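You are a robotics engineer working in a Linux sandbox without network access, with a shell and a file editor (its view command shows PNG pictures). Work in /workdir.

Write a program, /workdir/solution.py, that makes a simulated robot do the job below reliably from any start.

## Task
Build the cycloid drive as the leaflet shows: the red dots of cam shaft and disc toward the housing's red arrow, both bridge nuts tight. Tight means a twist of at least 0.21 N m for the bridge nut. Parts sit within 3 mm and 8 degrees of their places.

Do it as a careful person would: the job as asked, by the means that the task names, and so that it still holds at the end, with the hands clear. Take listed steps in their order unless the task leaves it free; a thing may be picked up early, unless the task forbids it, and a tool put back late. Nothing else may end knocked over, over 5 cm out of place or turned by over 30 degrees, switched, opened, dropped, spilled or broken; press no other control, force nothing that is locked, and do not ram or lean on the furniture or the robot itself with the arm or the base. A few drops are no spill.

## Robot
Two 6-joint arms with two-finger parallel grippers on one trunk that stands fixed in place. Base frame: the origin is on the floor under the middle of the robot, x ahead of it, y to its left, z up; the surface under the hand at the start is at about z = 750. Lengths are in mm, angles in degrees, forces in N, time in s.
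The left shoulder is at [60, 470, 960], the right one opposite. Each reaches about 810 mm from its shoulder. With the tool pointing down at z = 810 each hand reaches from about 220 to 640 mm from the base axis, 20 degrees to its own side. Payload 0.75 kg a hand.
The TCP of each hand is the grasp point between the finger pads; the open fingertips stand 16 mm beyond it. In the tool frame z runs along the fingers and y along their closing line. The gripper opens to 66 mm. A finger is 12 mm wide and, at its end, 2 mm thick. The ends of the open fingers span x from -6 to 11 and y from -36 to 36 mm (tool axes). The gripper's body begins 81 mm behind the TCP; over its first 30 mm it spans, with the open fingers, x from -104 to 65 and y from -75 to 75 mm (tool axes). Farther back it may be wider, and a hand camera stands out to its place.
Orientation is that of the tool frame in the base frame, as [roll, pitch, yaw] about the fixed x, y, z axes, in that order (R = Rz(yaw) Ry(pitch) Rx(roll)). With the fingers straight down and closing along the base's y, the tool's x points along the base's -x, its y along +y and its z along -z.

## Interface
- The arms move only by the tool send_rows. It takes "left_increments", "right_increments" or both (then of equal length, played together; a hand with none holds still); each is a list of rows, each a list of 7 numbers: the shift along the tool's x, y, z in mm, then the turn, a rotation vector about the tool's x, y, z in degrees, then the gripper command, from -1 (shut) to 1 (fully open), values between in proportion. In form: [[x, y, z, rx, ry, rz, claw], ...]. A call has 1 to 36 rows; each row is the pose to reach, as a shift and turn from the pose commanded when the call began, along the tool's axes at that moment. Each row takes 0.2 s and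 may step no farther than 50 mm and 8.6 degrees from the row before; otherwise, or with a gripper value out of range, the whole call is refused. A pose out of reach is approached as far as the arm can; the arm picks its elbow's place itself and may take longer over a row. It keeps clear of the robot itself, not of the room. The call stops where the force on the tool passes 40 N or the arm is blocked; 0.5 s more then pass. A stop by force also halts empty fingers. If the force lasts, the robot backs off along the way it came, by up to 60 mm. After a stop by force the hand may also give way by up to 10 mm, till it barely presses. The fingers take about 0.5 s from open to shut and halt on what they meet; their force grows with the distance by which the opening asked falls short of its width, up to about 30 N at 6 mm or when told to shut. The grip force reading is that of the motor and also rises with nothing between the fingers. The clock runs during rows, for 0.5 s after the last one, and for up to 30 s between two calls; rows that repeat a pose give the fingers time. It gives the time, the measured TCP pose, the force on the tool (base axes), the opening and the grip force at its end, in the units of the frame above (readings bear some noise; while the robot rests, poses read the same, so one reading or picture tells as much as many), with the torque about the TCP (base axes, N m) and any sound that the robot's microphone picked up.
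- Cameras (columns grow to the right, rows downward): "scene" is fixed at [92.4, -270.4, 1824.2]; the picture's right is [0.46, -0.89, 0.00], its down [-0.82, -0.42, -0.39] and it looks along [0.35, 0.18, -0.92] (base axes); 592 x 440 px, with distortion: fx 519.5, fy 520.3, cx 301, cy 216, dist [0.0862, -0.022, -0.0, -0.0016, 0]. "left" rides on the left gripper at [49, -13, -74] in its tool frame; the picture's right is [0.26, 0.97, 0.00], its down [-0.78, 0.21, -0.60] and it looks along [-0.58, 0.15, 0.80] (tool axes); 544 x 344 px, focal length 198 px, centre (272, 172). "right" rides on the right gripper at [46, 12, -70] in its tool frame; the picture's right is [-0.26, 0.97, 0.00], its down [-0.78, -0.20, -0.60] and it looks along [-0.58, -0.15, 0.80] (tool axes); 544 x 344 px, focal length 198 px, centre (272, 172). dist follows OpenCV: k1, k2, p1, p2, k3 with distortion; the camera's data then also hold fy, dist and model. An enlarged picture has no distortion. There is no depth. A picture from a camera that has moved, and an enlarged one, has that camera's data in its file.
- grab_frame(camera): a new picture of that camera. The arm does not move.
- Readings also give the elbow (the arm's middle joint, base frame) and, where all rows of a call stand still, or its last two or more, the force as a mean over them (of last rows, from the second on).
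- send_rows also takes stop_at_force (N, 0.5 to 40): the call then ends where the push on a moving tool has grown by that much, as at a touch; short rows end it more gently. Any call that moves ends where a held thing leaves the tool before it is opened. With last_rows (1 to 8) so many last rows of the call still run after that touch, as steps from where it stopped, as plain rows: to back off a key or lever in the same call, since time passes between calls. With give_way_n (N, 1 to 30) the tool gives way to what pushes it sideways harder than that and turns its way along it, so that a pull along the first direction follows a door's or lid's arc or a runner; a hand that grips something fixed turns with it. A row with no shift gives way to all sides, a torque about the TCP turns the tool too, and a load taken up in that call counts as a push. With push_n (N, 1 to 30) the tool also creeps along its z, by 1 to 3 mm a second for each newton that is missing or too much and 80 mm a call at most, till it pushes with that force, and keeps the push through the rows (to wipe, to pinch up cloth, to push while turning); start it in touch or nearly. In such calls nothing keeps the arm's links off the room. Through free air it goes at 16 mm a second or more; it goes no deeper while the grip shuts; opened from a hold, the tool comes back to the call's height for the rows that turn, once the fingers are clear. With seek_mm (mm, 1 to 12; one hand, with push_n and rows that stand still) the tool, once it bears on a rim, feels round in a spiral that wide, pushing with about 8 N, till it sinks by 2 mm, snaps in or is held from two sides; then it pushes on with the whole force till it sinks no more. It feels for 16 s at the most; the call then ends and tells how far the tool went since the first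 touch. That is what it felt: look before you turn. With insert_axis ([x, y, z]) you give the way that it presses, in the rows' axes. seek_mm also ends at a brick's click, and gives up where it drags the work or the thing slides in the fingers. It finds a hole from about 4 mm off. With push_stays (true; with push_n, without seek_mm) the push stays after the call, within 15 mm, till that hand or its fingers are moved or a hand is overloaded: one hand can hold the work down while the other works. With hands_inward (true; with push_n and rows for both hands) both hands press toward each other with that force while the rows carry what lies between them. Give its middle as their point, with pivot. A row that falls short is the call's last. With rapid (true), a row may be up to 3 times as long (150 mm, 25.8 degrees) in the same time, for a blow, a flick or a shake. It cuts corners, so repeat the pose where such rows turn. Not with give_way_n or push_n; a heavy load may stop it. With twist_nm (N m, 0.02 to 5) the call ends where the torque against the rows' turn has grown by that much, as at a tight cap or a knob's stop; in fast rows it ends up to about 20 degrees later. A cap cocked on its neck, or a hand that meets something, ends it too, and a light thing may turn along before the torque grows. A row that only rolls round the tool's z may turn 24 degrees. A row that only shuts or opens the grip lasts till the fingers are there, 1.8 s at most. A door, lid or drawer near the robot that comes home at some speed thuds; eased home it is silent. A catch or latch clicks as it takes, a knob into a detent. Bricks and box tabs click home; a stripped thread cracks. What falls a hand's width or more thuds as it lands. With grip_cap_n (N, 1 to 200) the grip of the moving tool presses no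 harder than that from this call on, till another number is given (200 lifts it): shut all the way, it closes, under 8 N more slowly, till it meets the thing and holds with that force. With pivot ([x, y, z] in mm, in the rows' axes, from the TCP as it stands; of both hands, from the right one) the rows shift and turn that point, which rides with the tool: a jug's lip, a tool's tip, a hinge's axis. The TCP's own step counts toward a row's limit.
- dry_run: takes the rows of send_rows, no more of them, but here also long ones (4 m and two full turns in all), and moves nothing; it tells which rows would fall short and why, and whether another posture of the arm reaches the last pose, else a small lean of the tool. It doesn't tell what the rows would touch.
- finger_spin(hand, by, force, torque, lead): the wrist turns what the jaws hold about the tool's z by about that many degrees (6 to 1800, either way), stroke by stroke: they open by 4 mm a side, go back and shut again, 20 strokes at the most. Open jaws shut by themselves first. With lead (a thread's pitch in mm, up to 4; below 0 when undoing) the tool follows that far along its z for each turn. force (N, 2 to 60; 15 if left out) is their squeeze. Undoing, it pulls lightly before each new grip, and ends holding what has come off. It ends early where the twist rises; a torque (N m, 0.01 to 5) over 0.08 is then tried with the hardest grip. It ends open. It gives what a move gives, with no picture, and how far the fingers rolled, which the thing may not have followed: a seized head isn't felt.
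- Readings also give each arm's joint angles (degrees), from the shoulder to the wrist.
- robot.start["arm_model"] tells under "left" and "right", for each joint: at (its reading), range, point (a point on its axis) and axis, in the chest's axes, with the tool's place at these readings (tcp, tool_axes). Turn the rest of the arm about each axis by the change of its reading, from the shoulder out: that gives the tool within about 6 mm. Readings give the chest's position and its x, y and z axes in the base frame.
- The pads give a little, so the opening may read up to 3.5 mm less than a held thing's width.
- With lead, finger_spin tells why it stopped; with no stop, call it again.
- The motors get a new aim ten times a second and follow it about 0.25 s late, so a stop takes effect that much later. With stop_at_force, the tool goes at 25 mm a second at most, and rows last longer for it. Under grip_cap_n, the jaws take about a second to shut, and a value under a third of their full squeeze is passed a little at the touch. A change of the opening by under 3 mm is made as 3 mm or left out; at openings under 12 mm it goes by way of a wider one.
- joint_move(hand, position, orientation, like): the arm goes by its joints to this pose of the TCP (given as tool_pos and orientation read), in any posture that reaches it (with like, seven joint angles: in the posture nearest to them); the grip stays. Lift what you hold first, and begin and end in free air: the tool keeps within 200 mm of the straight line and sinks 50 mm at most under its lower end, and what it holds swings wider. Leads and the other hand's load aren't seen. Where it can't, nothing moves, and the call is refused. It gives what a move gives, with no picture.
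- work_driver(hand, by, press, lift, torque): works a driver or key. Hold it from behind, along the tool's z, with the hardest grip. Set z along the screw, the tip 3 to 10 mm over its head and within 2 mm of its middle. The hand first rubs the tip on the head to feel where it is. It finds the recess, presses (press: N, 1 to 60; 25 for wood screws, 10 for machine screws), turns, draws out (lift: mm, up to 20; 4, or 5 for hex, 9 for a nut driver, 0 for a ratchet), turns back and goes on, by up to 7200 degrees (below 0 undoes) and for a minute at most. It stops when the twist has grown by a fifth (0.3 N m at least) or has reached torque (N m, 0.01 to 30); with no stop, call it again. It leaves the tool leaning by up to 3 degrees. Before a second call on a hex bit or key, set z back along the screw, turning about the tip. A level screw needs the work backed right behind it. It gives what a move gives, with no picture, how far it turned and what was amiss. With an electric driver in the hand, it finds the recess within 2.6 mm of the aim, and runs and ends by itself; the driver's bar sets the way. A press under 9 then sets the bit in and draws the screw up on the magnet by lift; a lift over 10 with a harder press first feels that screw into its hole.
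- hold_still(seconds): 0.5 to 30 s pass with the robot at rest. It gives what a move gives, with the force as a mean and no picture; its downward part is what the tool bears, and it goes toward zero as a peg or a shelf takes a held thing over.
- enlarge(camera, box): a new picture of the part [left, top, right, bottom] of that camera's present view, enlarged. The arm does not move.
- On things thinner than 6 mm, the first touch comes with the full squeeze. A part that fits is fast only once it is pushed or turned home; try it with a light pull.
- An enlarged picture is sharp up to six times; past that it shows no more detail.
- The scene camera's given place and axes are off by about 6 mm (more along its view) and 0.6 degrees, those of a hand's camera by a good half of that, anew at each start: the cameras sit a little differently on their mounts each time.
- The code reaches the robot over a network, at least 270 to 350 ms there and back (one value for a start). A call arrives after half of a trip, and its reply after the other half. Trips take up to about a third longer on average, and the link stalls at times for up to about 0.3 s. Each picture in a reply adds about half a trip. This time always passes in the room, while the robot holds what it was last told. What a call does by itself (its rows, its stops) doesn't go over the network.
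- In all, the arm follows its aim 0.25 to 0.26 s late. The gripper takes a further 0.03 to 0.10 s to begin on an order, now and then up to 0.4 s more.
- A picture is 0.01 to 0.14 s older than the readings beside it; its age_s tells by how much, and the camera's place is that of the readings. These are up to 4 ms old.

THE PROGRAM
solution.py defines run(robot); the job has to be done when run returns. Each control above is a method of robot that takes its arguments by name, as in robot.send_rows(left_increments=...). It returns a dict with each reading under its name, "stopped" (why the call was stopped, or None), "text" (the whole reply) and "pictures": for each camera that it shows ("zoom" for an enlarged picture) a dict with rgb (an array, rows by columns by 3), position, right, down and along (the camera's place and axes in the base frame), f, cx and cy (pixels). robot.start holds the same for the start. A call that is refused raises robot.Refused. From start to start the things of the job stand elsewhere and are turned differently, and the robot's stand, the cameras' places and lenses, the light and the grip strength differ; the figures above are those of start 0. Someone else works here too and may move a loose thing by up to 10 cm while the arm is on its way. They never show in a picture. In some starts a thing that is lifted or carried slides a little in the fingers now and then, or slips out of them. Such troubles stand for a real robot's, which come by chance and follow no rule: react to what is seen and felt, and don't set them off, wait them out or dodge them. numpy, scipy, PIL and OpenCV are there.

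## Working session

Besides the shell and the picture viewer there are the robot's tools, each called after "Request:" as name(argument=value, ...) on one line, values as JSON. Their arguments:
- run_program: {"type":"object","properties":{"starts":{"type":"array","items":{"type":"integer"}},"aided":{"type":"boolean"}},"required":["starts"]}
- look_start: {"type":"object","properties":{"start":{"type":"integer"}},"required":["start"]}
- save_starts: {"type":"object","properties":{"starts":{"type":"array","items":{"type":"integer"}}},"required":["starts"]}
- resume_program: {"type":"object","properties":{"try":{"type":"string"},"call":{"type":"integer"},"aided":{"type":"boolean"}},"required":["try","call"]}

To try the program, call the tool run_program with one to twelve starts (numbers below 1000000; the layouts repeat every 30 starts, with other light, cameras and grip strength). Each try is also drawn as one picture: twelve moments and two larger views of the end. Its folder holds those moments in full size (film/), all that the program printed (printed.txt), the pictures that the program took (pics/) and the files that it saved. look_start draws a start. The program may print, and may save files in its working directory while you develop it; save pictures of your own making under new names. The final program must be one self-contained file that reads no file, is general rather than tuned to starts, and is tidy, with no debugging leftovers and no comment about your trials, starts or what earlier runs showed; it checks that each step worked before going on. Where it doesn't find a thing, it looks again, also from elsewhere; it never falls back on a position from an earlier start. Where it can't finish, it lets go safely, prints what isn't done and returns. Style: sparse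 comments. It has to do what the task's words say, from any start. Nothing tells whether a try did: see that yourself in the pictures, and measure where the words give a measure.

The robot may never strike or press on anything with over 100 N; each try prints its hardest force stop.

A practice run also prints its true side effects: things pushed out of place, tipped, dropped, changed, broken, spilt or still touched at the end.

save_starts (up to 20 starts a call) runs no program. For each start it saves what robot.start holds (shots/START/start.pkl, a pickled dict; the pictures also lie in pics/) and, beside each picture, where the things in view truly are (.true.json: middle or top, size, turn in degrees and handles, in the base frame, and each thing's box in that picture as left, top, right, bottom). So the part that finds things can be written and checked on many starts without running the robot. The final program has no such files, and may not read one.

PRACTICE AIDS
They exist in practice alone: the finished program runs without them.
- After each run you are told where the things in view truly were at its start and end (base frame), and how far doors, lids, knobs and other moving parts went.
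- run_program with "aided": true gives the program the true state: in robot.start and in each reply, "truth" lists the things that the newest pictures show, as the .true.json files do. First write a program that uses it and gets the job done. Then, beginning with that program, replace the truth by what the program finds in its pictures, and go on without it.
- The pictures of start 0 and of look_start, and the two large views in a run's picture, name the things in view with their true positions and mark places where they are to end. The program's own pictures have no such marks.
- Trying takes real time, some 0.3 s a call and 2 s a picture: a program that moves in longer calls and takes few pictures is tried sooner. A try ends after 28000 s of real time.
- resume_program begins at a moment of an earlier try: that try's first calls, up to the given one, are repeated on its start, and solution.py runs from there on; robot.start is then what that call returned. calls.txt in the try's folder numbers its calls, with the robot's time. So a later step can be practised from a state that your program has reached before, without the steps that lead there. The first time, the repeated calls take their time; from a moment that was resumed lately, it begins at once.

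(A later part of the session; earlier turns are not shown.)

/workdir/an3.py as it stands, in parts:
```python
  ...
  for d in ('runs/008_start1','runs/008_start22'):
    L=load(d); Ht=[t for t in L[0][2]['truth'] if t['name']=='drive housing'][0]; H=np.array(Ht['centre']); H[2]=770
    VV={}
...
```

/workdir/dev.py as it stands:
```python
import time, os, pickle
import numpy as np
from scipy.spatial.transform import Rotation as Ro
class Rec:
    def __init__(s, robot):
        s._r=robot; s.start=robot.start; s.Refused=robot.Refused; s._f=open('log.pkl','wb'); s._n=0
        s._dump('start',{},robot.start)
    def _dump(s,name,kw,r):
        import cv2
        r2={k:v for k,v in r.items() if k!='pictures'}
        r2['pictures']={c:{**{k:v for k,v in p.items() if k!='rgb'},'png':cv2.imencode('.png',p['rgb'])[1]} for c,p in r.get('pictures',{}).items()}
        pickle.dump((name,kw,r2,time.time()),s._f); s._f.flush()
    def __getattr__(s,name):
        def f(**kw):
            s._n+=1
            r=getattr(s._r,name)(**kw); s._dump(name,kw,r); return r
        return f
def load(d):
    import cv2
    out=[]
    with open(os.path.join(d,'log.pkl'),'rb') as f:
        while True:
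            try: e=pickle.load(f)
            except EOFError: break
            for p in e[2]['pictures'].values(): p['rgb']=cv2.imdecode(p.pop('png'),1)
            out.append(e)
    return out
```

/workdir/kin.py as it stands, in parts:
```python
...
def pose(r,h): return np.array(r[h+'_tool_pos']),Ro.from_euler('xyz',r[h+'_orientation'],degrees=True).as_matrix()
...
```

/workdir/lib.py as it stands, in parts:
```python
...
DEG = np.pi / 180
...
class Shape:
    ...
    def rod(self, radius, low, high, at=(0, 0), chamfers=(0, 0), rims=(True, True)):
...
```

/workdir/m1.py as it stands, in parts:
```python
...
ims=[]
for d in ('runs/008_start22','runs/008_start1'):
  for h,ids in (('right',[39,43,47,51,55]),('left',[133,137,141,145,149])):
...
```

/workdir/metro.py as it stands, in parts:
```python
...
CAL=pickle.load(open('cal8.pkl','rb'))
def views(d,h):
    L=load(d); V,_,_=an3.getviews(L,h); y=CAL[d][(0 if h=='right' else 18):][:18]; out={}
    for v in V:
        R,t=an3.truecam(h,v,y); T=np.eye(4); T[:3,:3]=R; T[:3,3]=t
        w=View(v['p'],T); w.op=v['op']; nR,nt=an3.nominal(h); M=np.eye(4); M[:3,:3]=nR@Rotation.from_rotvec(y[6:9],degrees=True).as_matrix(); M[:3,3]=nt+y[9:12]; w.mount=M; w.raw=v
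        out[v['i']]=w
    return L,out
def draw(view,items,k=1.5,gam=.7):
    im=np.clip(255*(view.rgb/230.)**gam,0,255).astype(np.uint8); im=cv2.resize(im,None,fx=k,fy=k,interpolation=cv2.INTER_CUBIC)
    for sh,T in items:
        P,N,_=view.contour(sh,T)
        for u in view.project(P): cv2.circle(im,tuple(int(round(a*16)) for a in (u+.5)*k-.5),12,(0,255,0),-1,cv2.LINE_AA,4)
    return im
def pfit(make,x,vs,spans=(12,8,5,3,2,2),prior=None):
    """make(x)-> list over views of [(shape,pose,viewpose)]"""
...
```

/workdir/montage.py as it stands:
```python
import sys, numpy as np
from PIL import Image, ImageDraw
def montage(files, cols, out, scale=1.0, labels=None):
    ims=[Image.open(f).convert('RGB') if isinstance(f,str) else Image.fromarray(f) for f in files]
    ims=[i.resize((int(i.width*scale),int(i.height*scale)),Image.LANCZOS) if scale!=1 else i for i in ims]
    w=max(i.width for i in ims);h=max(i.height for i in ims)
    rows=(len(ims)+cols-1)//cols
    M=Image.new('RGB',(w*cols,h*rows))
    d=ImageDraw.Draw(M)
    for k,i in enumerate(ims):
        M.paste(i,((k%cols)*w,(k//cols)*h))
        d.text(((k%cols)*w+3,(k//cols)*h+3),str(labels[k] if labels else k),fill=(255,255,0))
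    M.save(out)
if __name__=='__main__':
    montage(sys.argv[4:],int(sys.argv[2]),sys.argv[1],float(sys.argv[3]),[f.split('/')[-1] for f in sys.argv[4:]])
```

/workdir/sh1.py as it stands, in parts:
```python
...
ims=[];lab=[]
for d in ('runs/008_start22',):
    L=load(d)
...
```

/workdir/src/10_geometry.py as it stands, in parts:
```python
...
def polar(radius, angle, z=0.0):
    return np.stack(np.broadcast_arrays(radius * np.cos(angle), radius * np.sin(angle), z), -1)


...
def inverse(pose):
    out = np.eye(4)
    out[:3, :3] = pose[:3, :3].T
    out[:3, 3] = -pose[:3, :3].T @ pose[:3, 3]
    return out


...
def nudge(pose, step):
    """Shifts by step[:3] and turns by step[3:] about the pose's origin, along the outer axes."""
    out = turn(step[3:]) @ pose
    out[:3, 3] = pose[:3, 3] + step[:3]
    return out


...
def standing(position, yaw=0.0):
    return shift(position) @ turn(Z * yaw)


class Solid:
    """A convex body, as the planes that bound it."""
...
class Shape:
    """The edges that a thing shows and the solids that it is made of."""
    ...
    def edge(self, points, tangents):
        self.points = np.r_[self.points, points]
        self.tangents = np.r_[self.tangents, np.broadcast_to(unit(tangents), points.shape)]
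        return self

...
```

View /workdir/v/a.png

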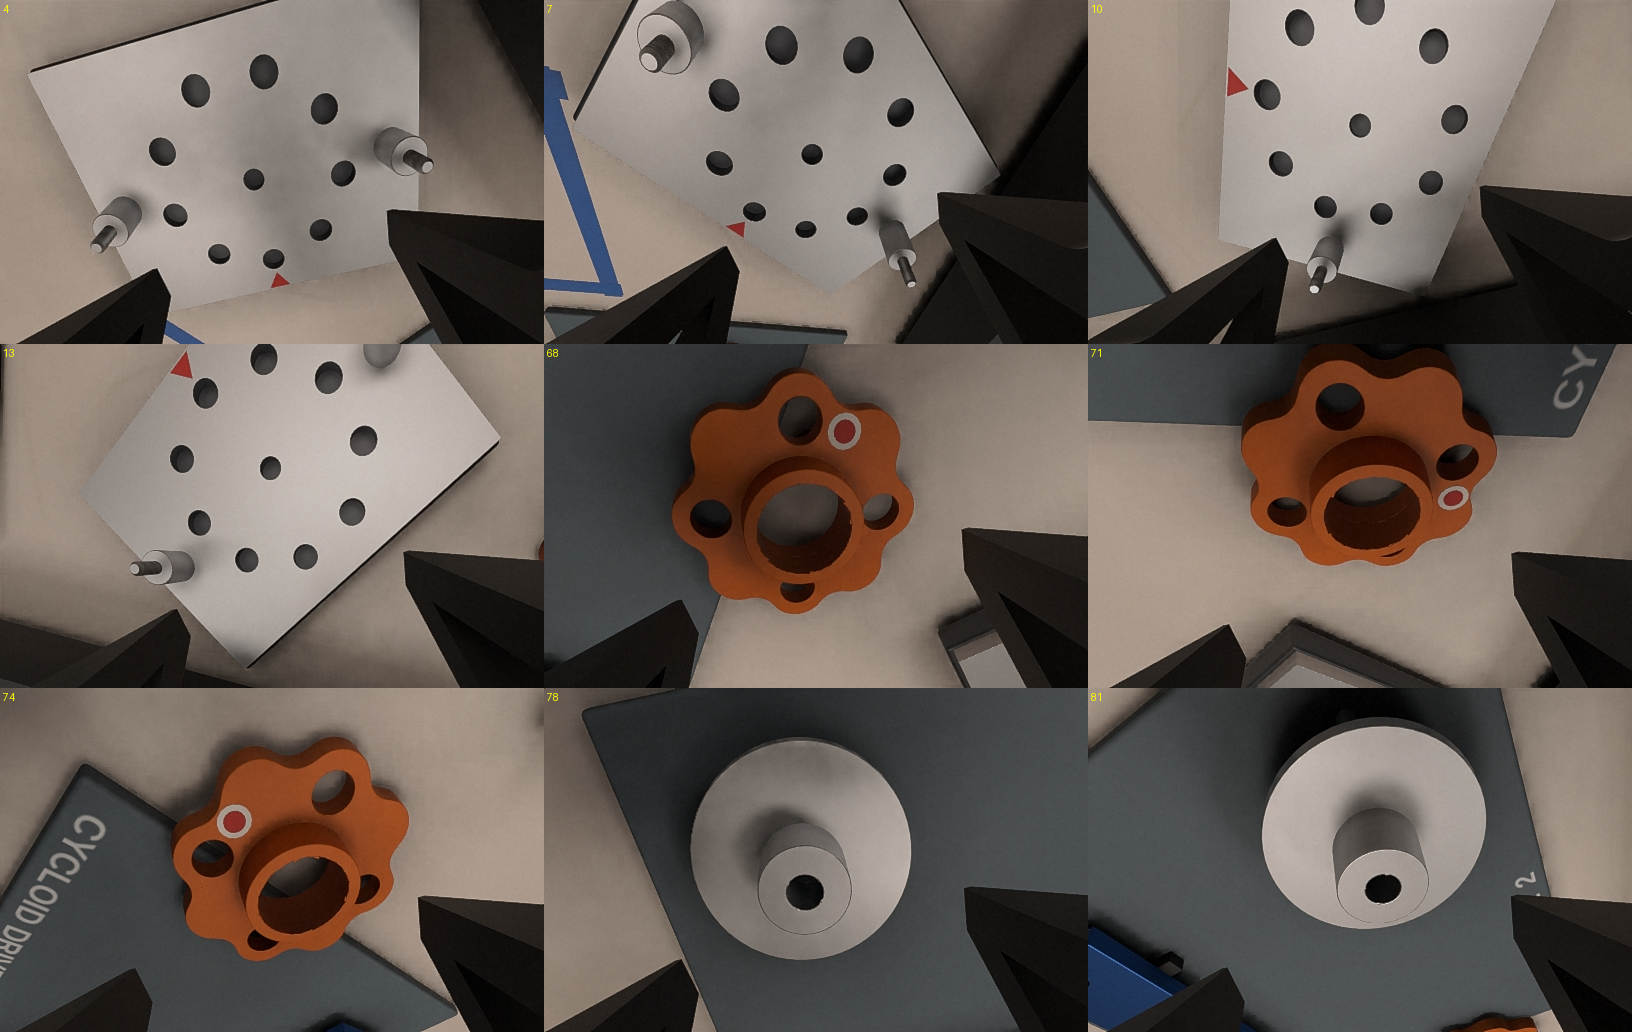

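View /workdir/v/b.png

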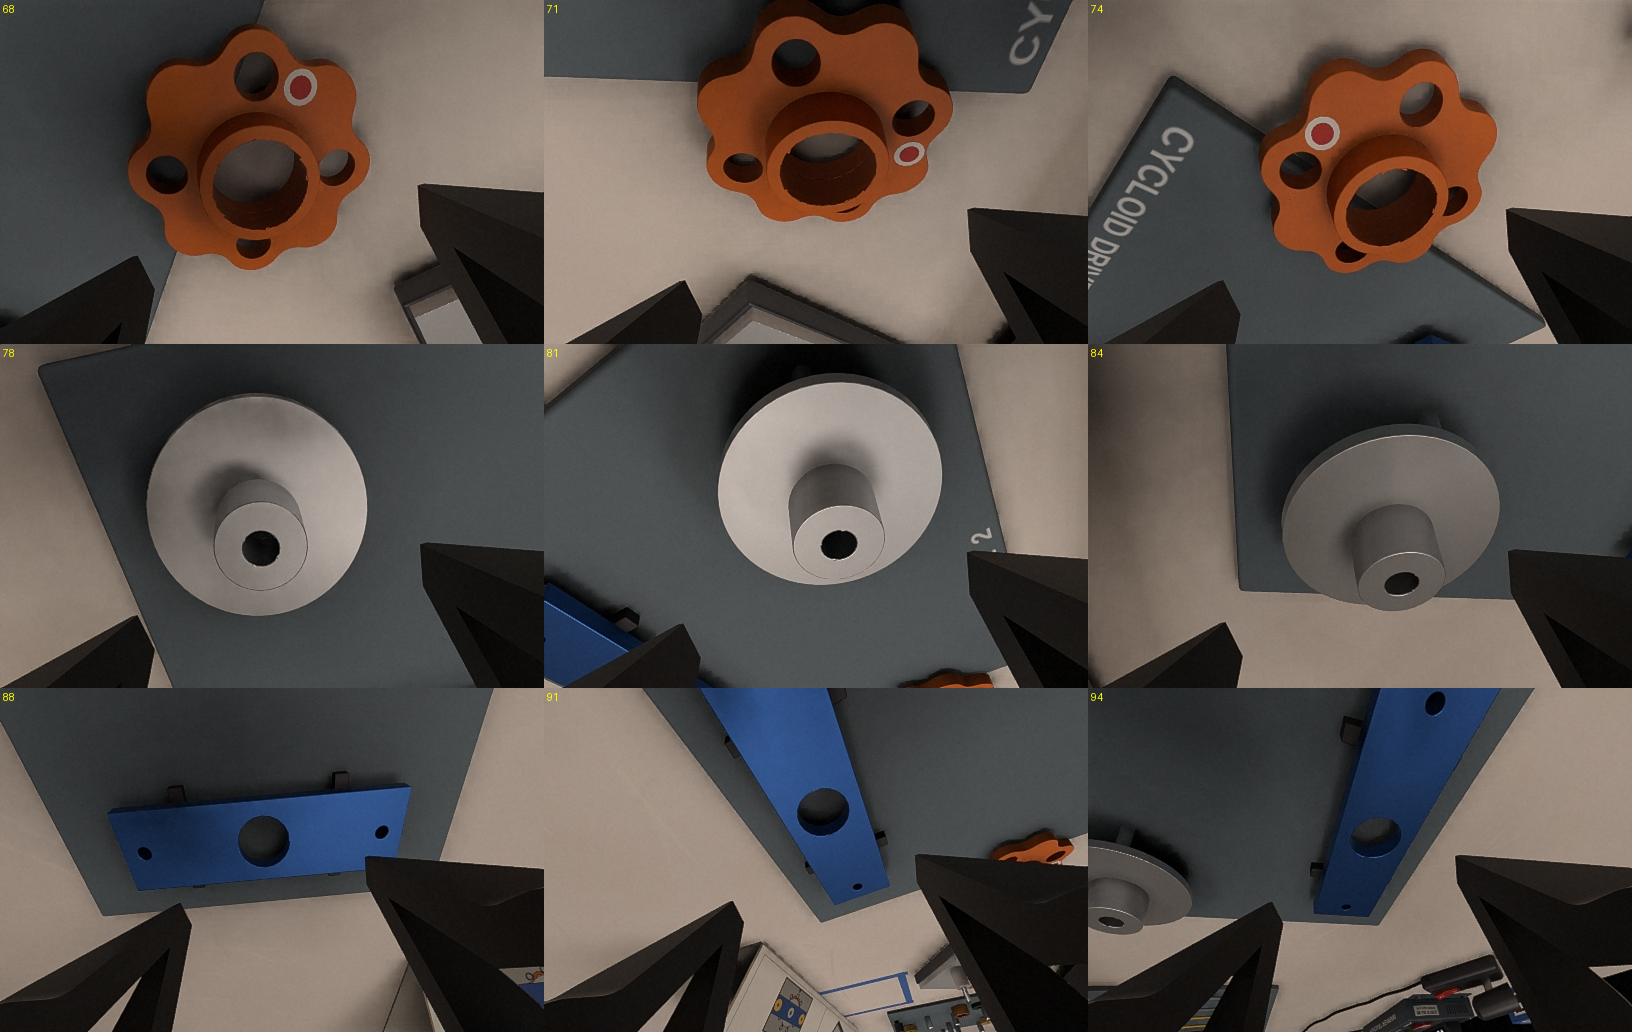

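View /workdir/start0/pics/000_scene.png

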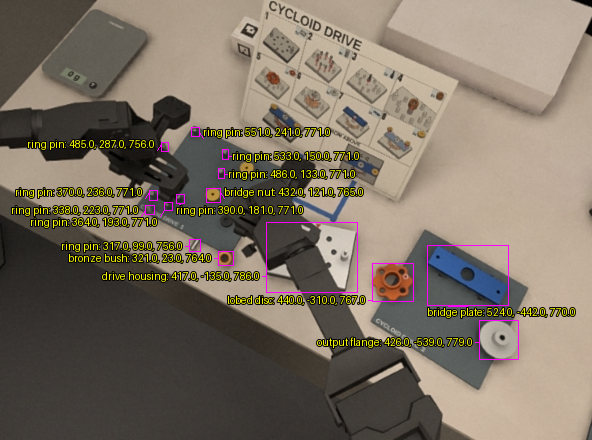

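```bash
cd /workdir && cat > m2.py <<'E'
from metro import *
# housing metrology with free cameras
def housing(x):
    top,hr,cr,px,pr,pz,sr,sz,lx,ly,a0,a1,aw,th=x[:14]
    sh=Shape(1.0); sh.step=1.0
    def circ(r,z,at=(0,0),n=36):
        a=(np.arange(n)+.5)/n*2*np.pi; sh.edge(polar(r,a,z)+[at[0],at[1],0],polar(1,a+np.pi/2))
    def line(a,b,n=60):
        a,b=np.array(a,float),np.array(b,float); sh.edge(a+((np.arange(n)+.5)/n)[:,None]*(b-a),b-a)
    for k in range(9): circ(hr,0,polar(45,k*40*DEG))
    circ(cr,0)
    for s in (1,-1):
        circ(pr,pz,(0,s*px)); circ(sr,sz,(0,s*px),16)
        sh.solids+=Shape().rod(pr-.2,0,pz,(0,s*px)).rod(3,pz,sz,(0,s*px)).solids
    C=[(lx,ly,0),(-lx,ly,0),(-lx,-ly,0),(lx,-ly,0)]
    for i in range(4): line(C[i],C[(i+1)%4])
    A=[(a0,0,th),(a1,aw,th),(a1,-aw,th)]
    for i in range(3): line(A[i],A[(i+1)%3],12)
    return sh
fing=Shape()
for s in (1,-1):
    fing.solids.append(Solid([(x,s*(33+y),z) for x,y,z in [(10,-1,18),(-3,-1,18),(10,3,18),(-3,3,18),(17,18,-15),(-8,-1,-15),(17,-1,-15),(-8,18,-15),(25,-1,-60),(-14,-1,-60),(25,36,-60),(-14,36,-60)]]))
ims=[]
for d in ('runs/008_start22','runs/008_start1'):
  for h,rng in (('right',range(4,36)),('left',range(98,130))):
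    L,V=views(d,h); vs=[V[i] for i in rng if i in V]
    Ht=[t for t in L[0][2]['truth'] if t['name']=='drive housing'][0]; y=CAL[d]
    T=standing(np.r_[np.array(Ht['centre'][:2])+y[36:38],770+y[38]],(Ht['yaw']+y[39]-90)*DEG)
    for v in vs: v.screens=[(fing,inverse(v.mount))]; v.p0=v.pose.copy(); v.f0=v.focal
    def make(x):
        sh=housing(x); 
        for v in vs: v.focal=v.f0*(1+x[14]/100)
        return [(sh,T,nudge(v.p0,x[15+6*k:21+6*k]*[1,1,1,.005,.005,.005])) for k,v in enumerate(vs)]
    x0=np.r_[0,6.23,5.23,68,8.5,26,2.5,44,66,85,55,65,5,0.2,0,np.zeros(6*len(vs))]
    x,r=pfit(make,x0,vs,spans=(14,10,8,5,3,2,2),prior=np.r_[[9]*15,[3]*6*len(vs)])
    print(d,h,len(vs),x[:15],r,T[2,3],Ht)
    print(x[15:].reshape(-1,6).mean(0))
    for k in (0,2,6): sh,T_,C=make(x)[k]; vs[k].pose=C; ims.append(draw(vs[k],[(sh,T)],1))
montage(ims,3,'v/a.png')
E
time python3 m2.py
```

```text
runs/008_start22 right 11 [ 0.    6.14  5.13 68.    7.47 26.24  1.95 45.33 63.98 81.99 53.63 63.04  5.99  0.24 -0.02] 0.10319511698750301 777.6730982711653 {'name': 'drive housing', 'centre': [292.0, -39.0, 786.0], 'size': [170.0, 132.0, 71.0], 'yaw': 146.0, 'tilt': 0, 'foot_top_z': [750.0, 821.0]}
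[ 0.05  0.12 -0.33  0.13  0.24  0.19]
runs/008_start22 left 11 [ 0.    6.12  5.1  67.99  7.53 26.46  1.97 45.34 63.98 82.05 53.6  62.91  5.92  0.29 -0.09] 0.11834453133746685 777.6730982711653 {'name': 'drive housing', 'centre': [292.0, -39.0, 786.0], 'size': [170.0, 132.0, 71.0], 'yaw': 146.0, 'tilt': 0, 'foot_top_z': [750.0, 821.0]}
[-0.09 -0.12 -0.42 -0.07 -0.01 -0.06]
runs/008_start1 right 11 [ 0.    6.18  5.17 67.97  7.47 26.3   1.93 45.34 63.95 81.95 53.51 62.97  5.99  0.26 -0.02] 0.09659936439193813 776.8389240117328 {'name': 'drive housing', 'centre': [319.0, -23.0, 786.0], 'size': [170.0, 132.0, 71.0], 'yaw': 32.0, 'tilt': 0, 'foot_top_z': [750.0, 821.0]}
[-0.21 -0.13  1.17 -0.21 -0.03 -0.04]
runs/008_start1 left 11 [ 0.    6.18  5.17 67.96  7.43 26.27  1.92 45.4  63.94 81.95 53.53 63.05  6.04  0.22 -0.08] 0.09482724948611776 776.8389240117328 {'name': 'drive housing', 'centre': [319.0, -23.0, 786.0], 'size': [170.0, 132.0, 71.0], 'yaw': 32.0, 'tilt': 0, 'foot_top_z': [750.0, 821.0]}
[-0.17  0.3   1.02 -0.12  0.23 -0.12]
real	0m25.636s
user	0m28.435s
sys	0m0.894s
```

View /workdir/v/a.png

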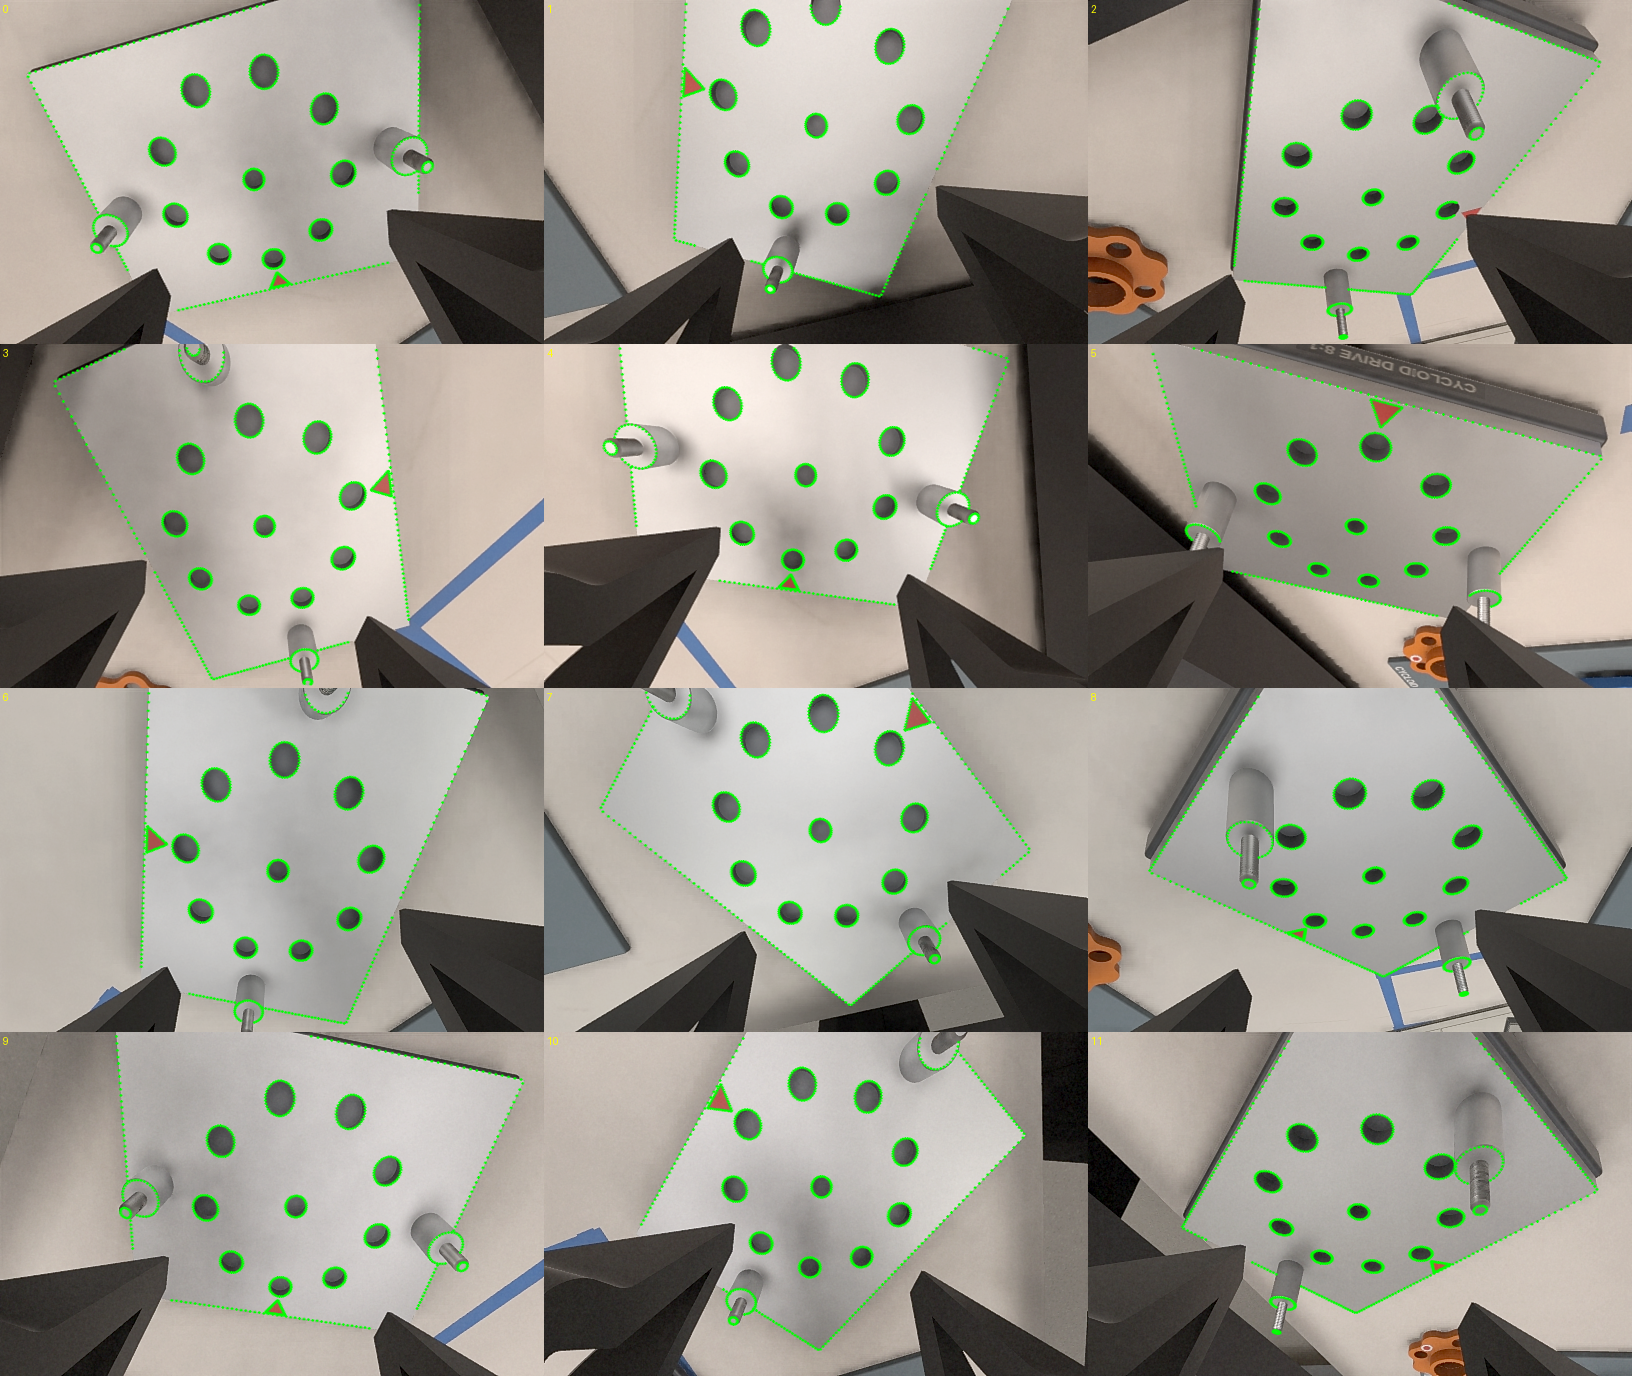

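```bash
cd /workdir && cat > sh1.py <<'E'
from metro import *
import sys
ims=[];lab=[]
for d in ('runs/008_start22','runs/008_start1'):
    L=load(d)
    for i in (162,165,168,172,175,178,182,185,188,192,195,198):
        if 'zoom' in L[i][2]['pictures']: ims.append(np.uint8(255*np.clip(L[i][2]['pictures']['zoom']['rgb']/220,0,1)**.7)); lab.append(i)
    for t in L[0][2]['truth']: print(t)
print(lab)
montage(ims[:12],3,'v/a.png',1,lab); montage(ims[-12:],3,'v/b.png',1,lab[-12:])
E
python3 sh1.py
```

```text
{'name': 'drive housing', 'centre': [292.0, -39.0, 786.0], 'size': [170.0, 132.0, 71.0], 'yaw': 146.0, 'tilt': 0, 'foot_top_z': [750.0, 821.0]}
{'name': 'ring pin', 'centre': [326.0, 324.0, 771.0], 'size': [12.0, 12.0, 26.0], 'yaw': 177.0, 'tilt': 0, 'foot_top_z': [758.0, 784.0]}
{'name': 'ring pin', 'centre': [277.0, 212.0, 771.0], 'size': [12.0, 12.0, 26.0], 'yaw': 106.0, 'tilt': 0, 'foot_top_z': [758.0, 784.0]}
{'name': 'ring pin', 'centre': [359.0, 344.0, 771.0], 'size': [12.0, 12.0, 26.0], 'yaw': -74.0, 'tilt': 0, 'foot_top_z': [758.0, 784.0]}
{'name': 'ring pin', 'centre': [391.0, 192.0, 771.0], 'size': [12.0, 12.0, 26.0], 'yaw': -176.0, 'tilt': 0, 'foot_top_z': [758.0, 784.0]}
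{'name': 'ring pin', 'centre': [275.0, 338.0, 771.0], 'size': [12.0, 12.0, 26.0], 'yaw': 23.0, 'tilt': 0, 'foot_top_z': [758.0, 784.0]}
{'name': 'ring pin', 'centre': [389.0, 387.0, 756.0], 'size': [12.0, 12.0, 26.0], 'yaw': -171.0, 'tilt': 90, 'foot_top_z': [748.0, 764.0]}
{'name': 'ring pin', 'centre': [337.0, 207.0, 771.0], 'size': [12.0, 12.0, 26.0], 'yaw': 67.0, 'tilt': 0, 'foot_top_z': [758.0, 784.0]}
{'name': 'ring pin', 'centre': [440.0, 346.0, 771.0], 'size': [12.0, 12.0, 26.0], 'yaw': 124.0, 'tilt': 0, 'foot_top_z': [758.0, 784.0]}
{'name': 'ring pin', 'centre': [346.0, 283.0, 771.0], 'size': [12.0, 12.0, 26.0], 'yaw': -67.0, 'tilt': 0, 'foot_top_z': [758.0, 784.0]}
{'name': 'cam shaft', 'centre': [450.0, 175.0, 786.0], 'size': [18.0, 18.0, 56.0], 'yaw': -63.0, 'tilt': 0, 'foot_top_z': [758.0, 813.0]}
{'name': 'bronze bush', 'centre': [328.0, 166.0, 768.0], 'size': [30.0, 30.0, 19.0], 'yaw': -119.0, 'tilt': 0, 'foot_top_z': [758.0, 777.0]}
{'name': 'lobed disc', 'centre': [301.0, -219.0, 766.0], 'size': [78.0, 78.0, 20.0], 'yaw': -88.0, 'tilt': 9, 'foot_top_z': [750.0, 782.0]}
{'name': 'output flange', 'centre': [295.0, -416.0, 779.0], 'size': [72.0, 72.0, 43.0], 'yaw': -125.0, 'tilt': 0, 'foot_top_z': [758.0, 801.0]}
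{'name': 'bridge plate', 'centre': [431.0, -348.0, 770.0], 'size': [160.0, 46.0, 10.0], 'yaw': -87.0, 'tilt': 0, 'foot_top_z': [765.0, 775.0]}
{'name': 'bridge nut', 'centre': [264.0, 296.0, 765.0], 'size': [31.0, 31.0, 15.0], 'yaw': -106.0, 'tilt': 0, 'foot_top_z': [758.0, 773.0]}
{'name': 'drive housing', 'centre': [319.0, -23.0, 786.0], 'size': [170.0, 132.0, 71.0], 'yaw': 32.0, 'tilt': 0, 'foot_top_z': [750.0, 821.0]}
{'name': 'ring pin', 'centre': [305.0, 189.0, 771.0], 'size': [12.0, 12.0, 26.0], 'yaw': 20.0, 'tilt': 0, 'foot_top_z': [758.0, 784.0]}
{'name': 'ring pin', 'centre': [376.0, 291.0, 771.0], 'size': [12.0, 12.0, 26.0], 'yaw': -170.0, 'tilt': 0, 'foot_top_z': [758.0, 784.0]}
{'name': 'ring pin', 'centre': [335.0, 377.0, 756.0], 'size': [12.0, 12.0, 26.0], 'yaw': -5.0, 'tilt': 90, 'foot_top_z': [749.0, 763.0]}
{'name': 'ring pin', 'centre': [295.0, 374.0, 763.0], 'size': [12.0, 12.0, 26.0], 'yaw': 26.0, 'tilt': 0, 'foot_top_z': [750.0, 776.0]}
{'name': 'ring pin', 'centre': [412.0, 278.0, 771.0], 'size': [12.0, 12.0, 26.0], 'yaw': 144.0, 'tilt': 0, 'foot_top_z': [758.0, 784.0]}
{'name': 'ring pin', 'centre': [413.0, 322.0, 771.0], 'size': [12.0, 12.0, 26.0], 'yaw': -168.0, 'tilt': 0, 'foot_top_z': [758.0, 784.0]}
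{'name': 'ring pin', 'centre': [296.0, 312.0, 771.0], 'size': [12.0, 12.0, 26.0], 'yaw': -64.0, 'tilt': 0, 'foot_top_z': [758.0, 784.0]}
{'name': 'ring pin', 'centre': [464.0, 367.0, 763.0], 'size': [12.0, 12.0, 26.0], 'yaw': -117.0, 'tilt': 0, 'foot_top_z': [750.0, 776.0]}
{'name': 'ring pin', 'centre': [366.0, 208.0, 771.0], 'size': [12.0, 12.0, 26.0], 'yaw': 176.0, 'tilt': 0, 'foot_top_z': [758.0, 784.0]}
{'name': 'cam shaft', 'centre': [468.0, 79.0, 759.0], 'size': [18.0, 18.0, 56.0], 'yaw': -175.0, 'tilt': 90, 'foot_top_z': [748.0, 769.0]}
{'name': 'bronze bush', 'centre': [491.0, 169.0, 768.0], 'size': [30.0, 30.0, 19.0], 'yaw': -78.0, 'tilt': 0, 'foot_top_z': [758.0, 777.0]}
{'name': 'lobed disc', 'centre': [338.0, -241.0, 767.0], 'size': [78.0, 78.0, 20.0], 'yaw': -135.0, 'tilt': 10, 'foot_top_z': [747.0, 786.0]}
{'name': 'output flange', 'centre': [357.0, -431.0, 779.0], 'size': [72.0, 72.0, 43.0], 'yaw': -82.0, 'tilt': 0, 'foot_top_z': [758.0, 801.0]}
{'name': 'bridge plate', 'centre': [478.0, -385.0, 770.0], 'size': [160.0, 46.0, 10.0], 'yaw': -97.0, 'tilt': 0, 'foot_top_z': [765.0, 775.0]}
{'name': 'bridge nut', 'centre': [472.0, 299.0, 765.0], 'size': [31.0, 31.0, 15.0], 'yaw': -113.0, 'tilt': 0, 'foot_top_z': [758.0, 773.0]}
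[162, 165, 168, 172, 175, 178, 182, 185, 188, 192, 195, 198, 162, 165, 168, 172, 175, 178, 182, 185, 188, 192, 195, 198]
```

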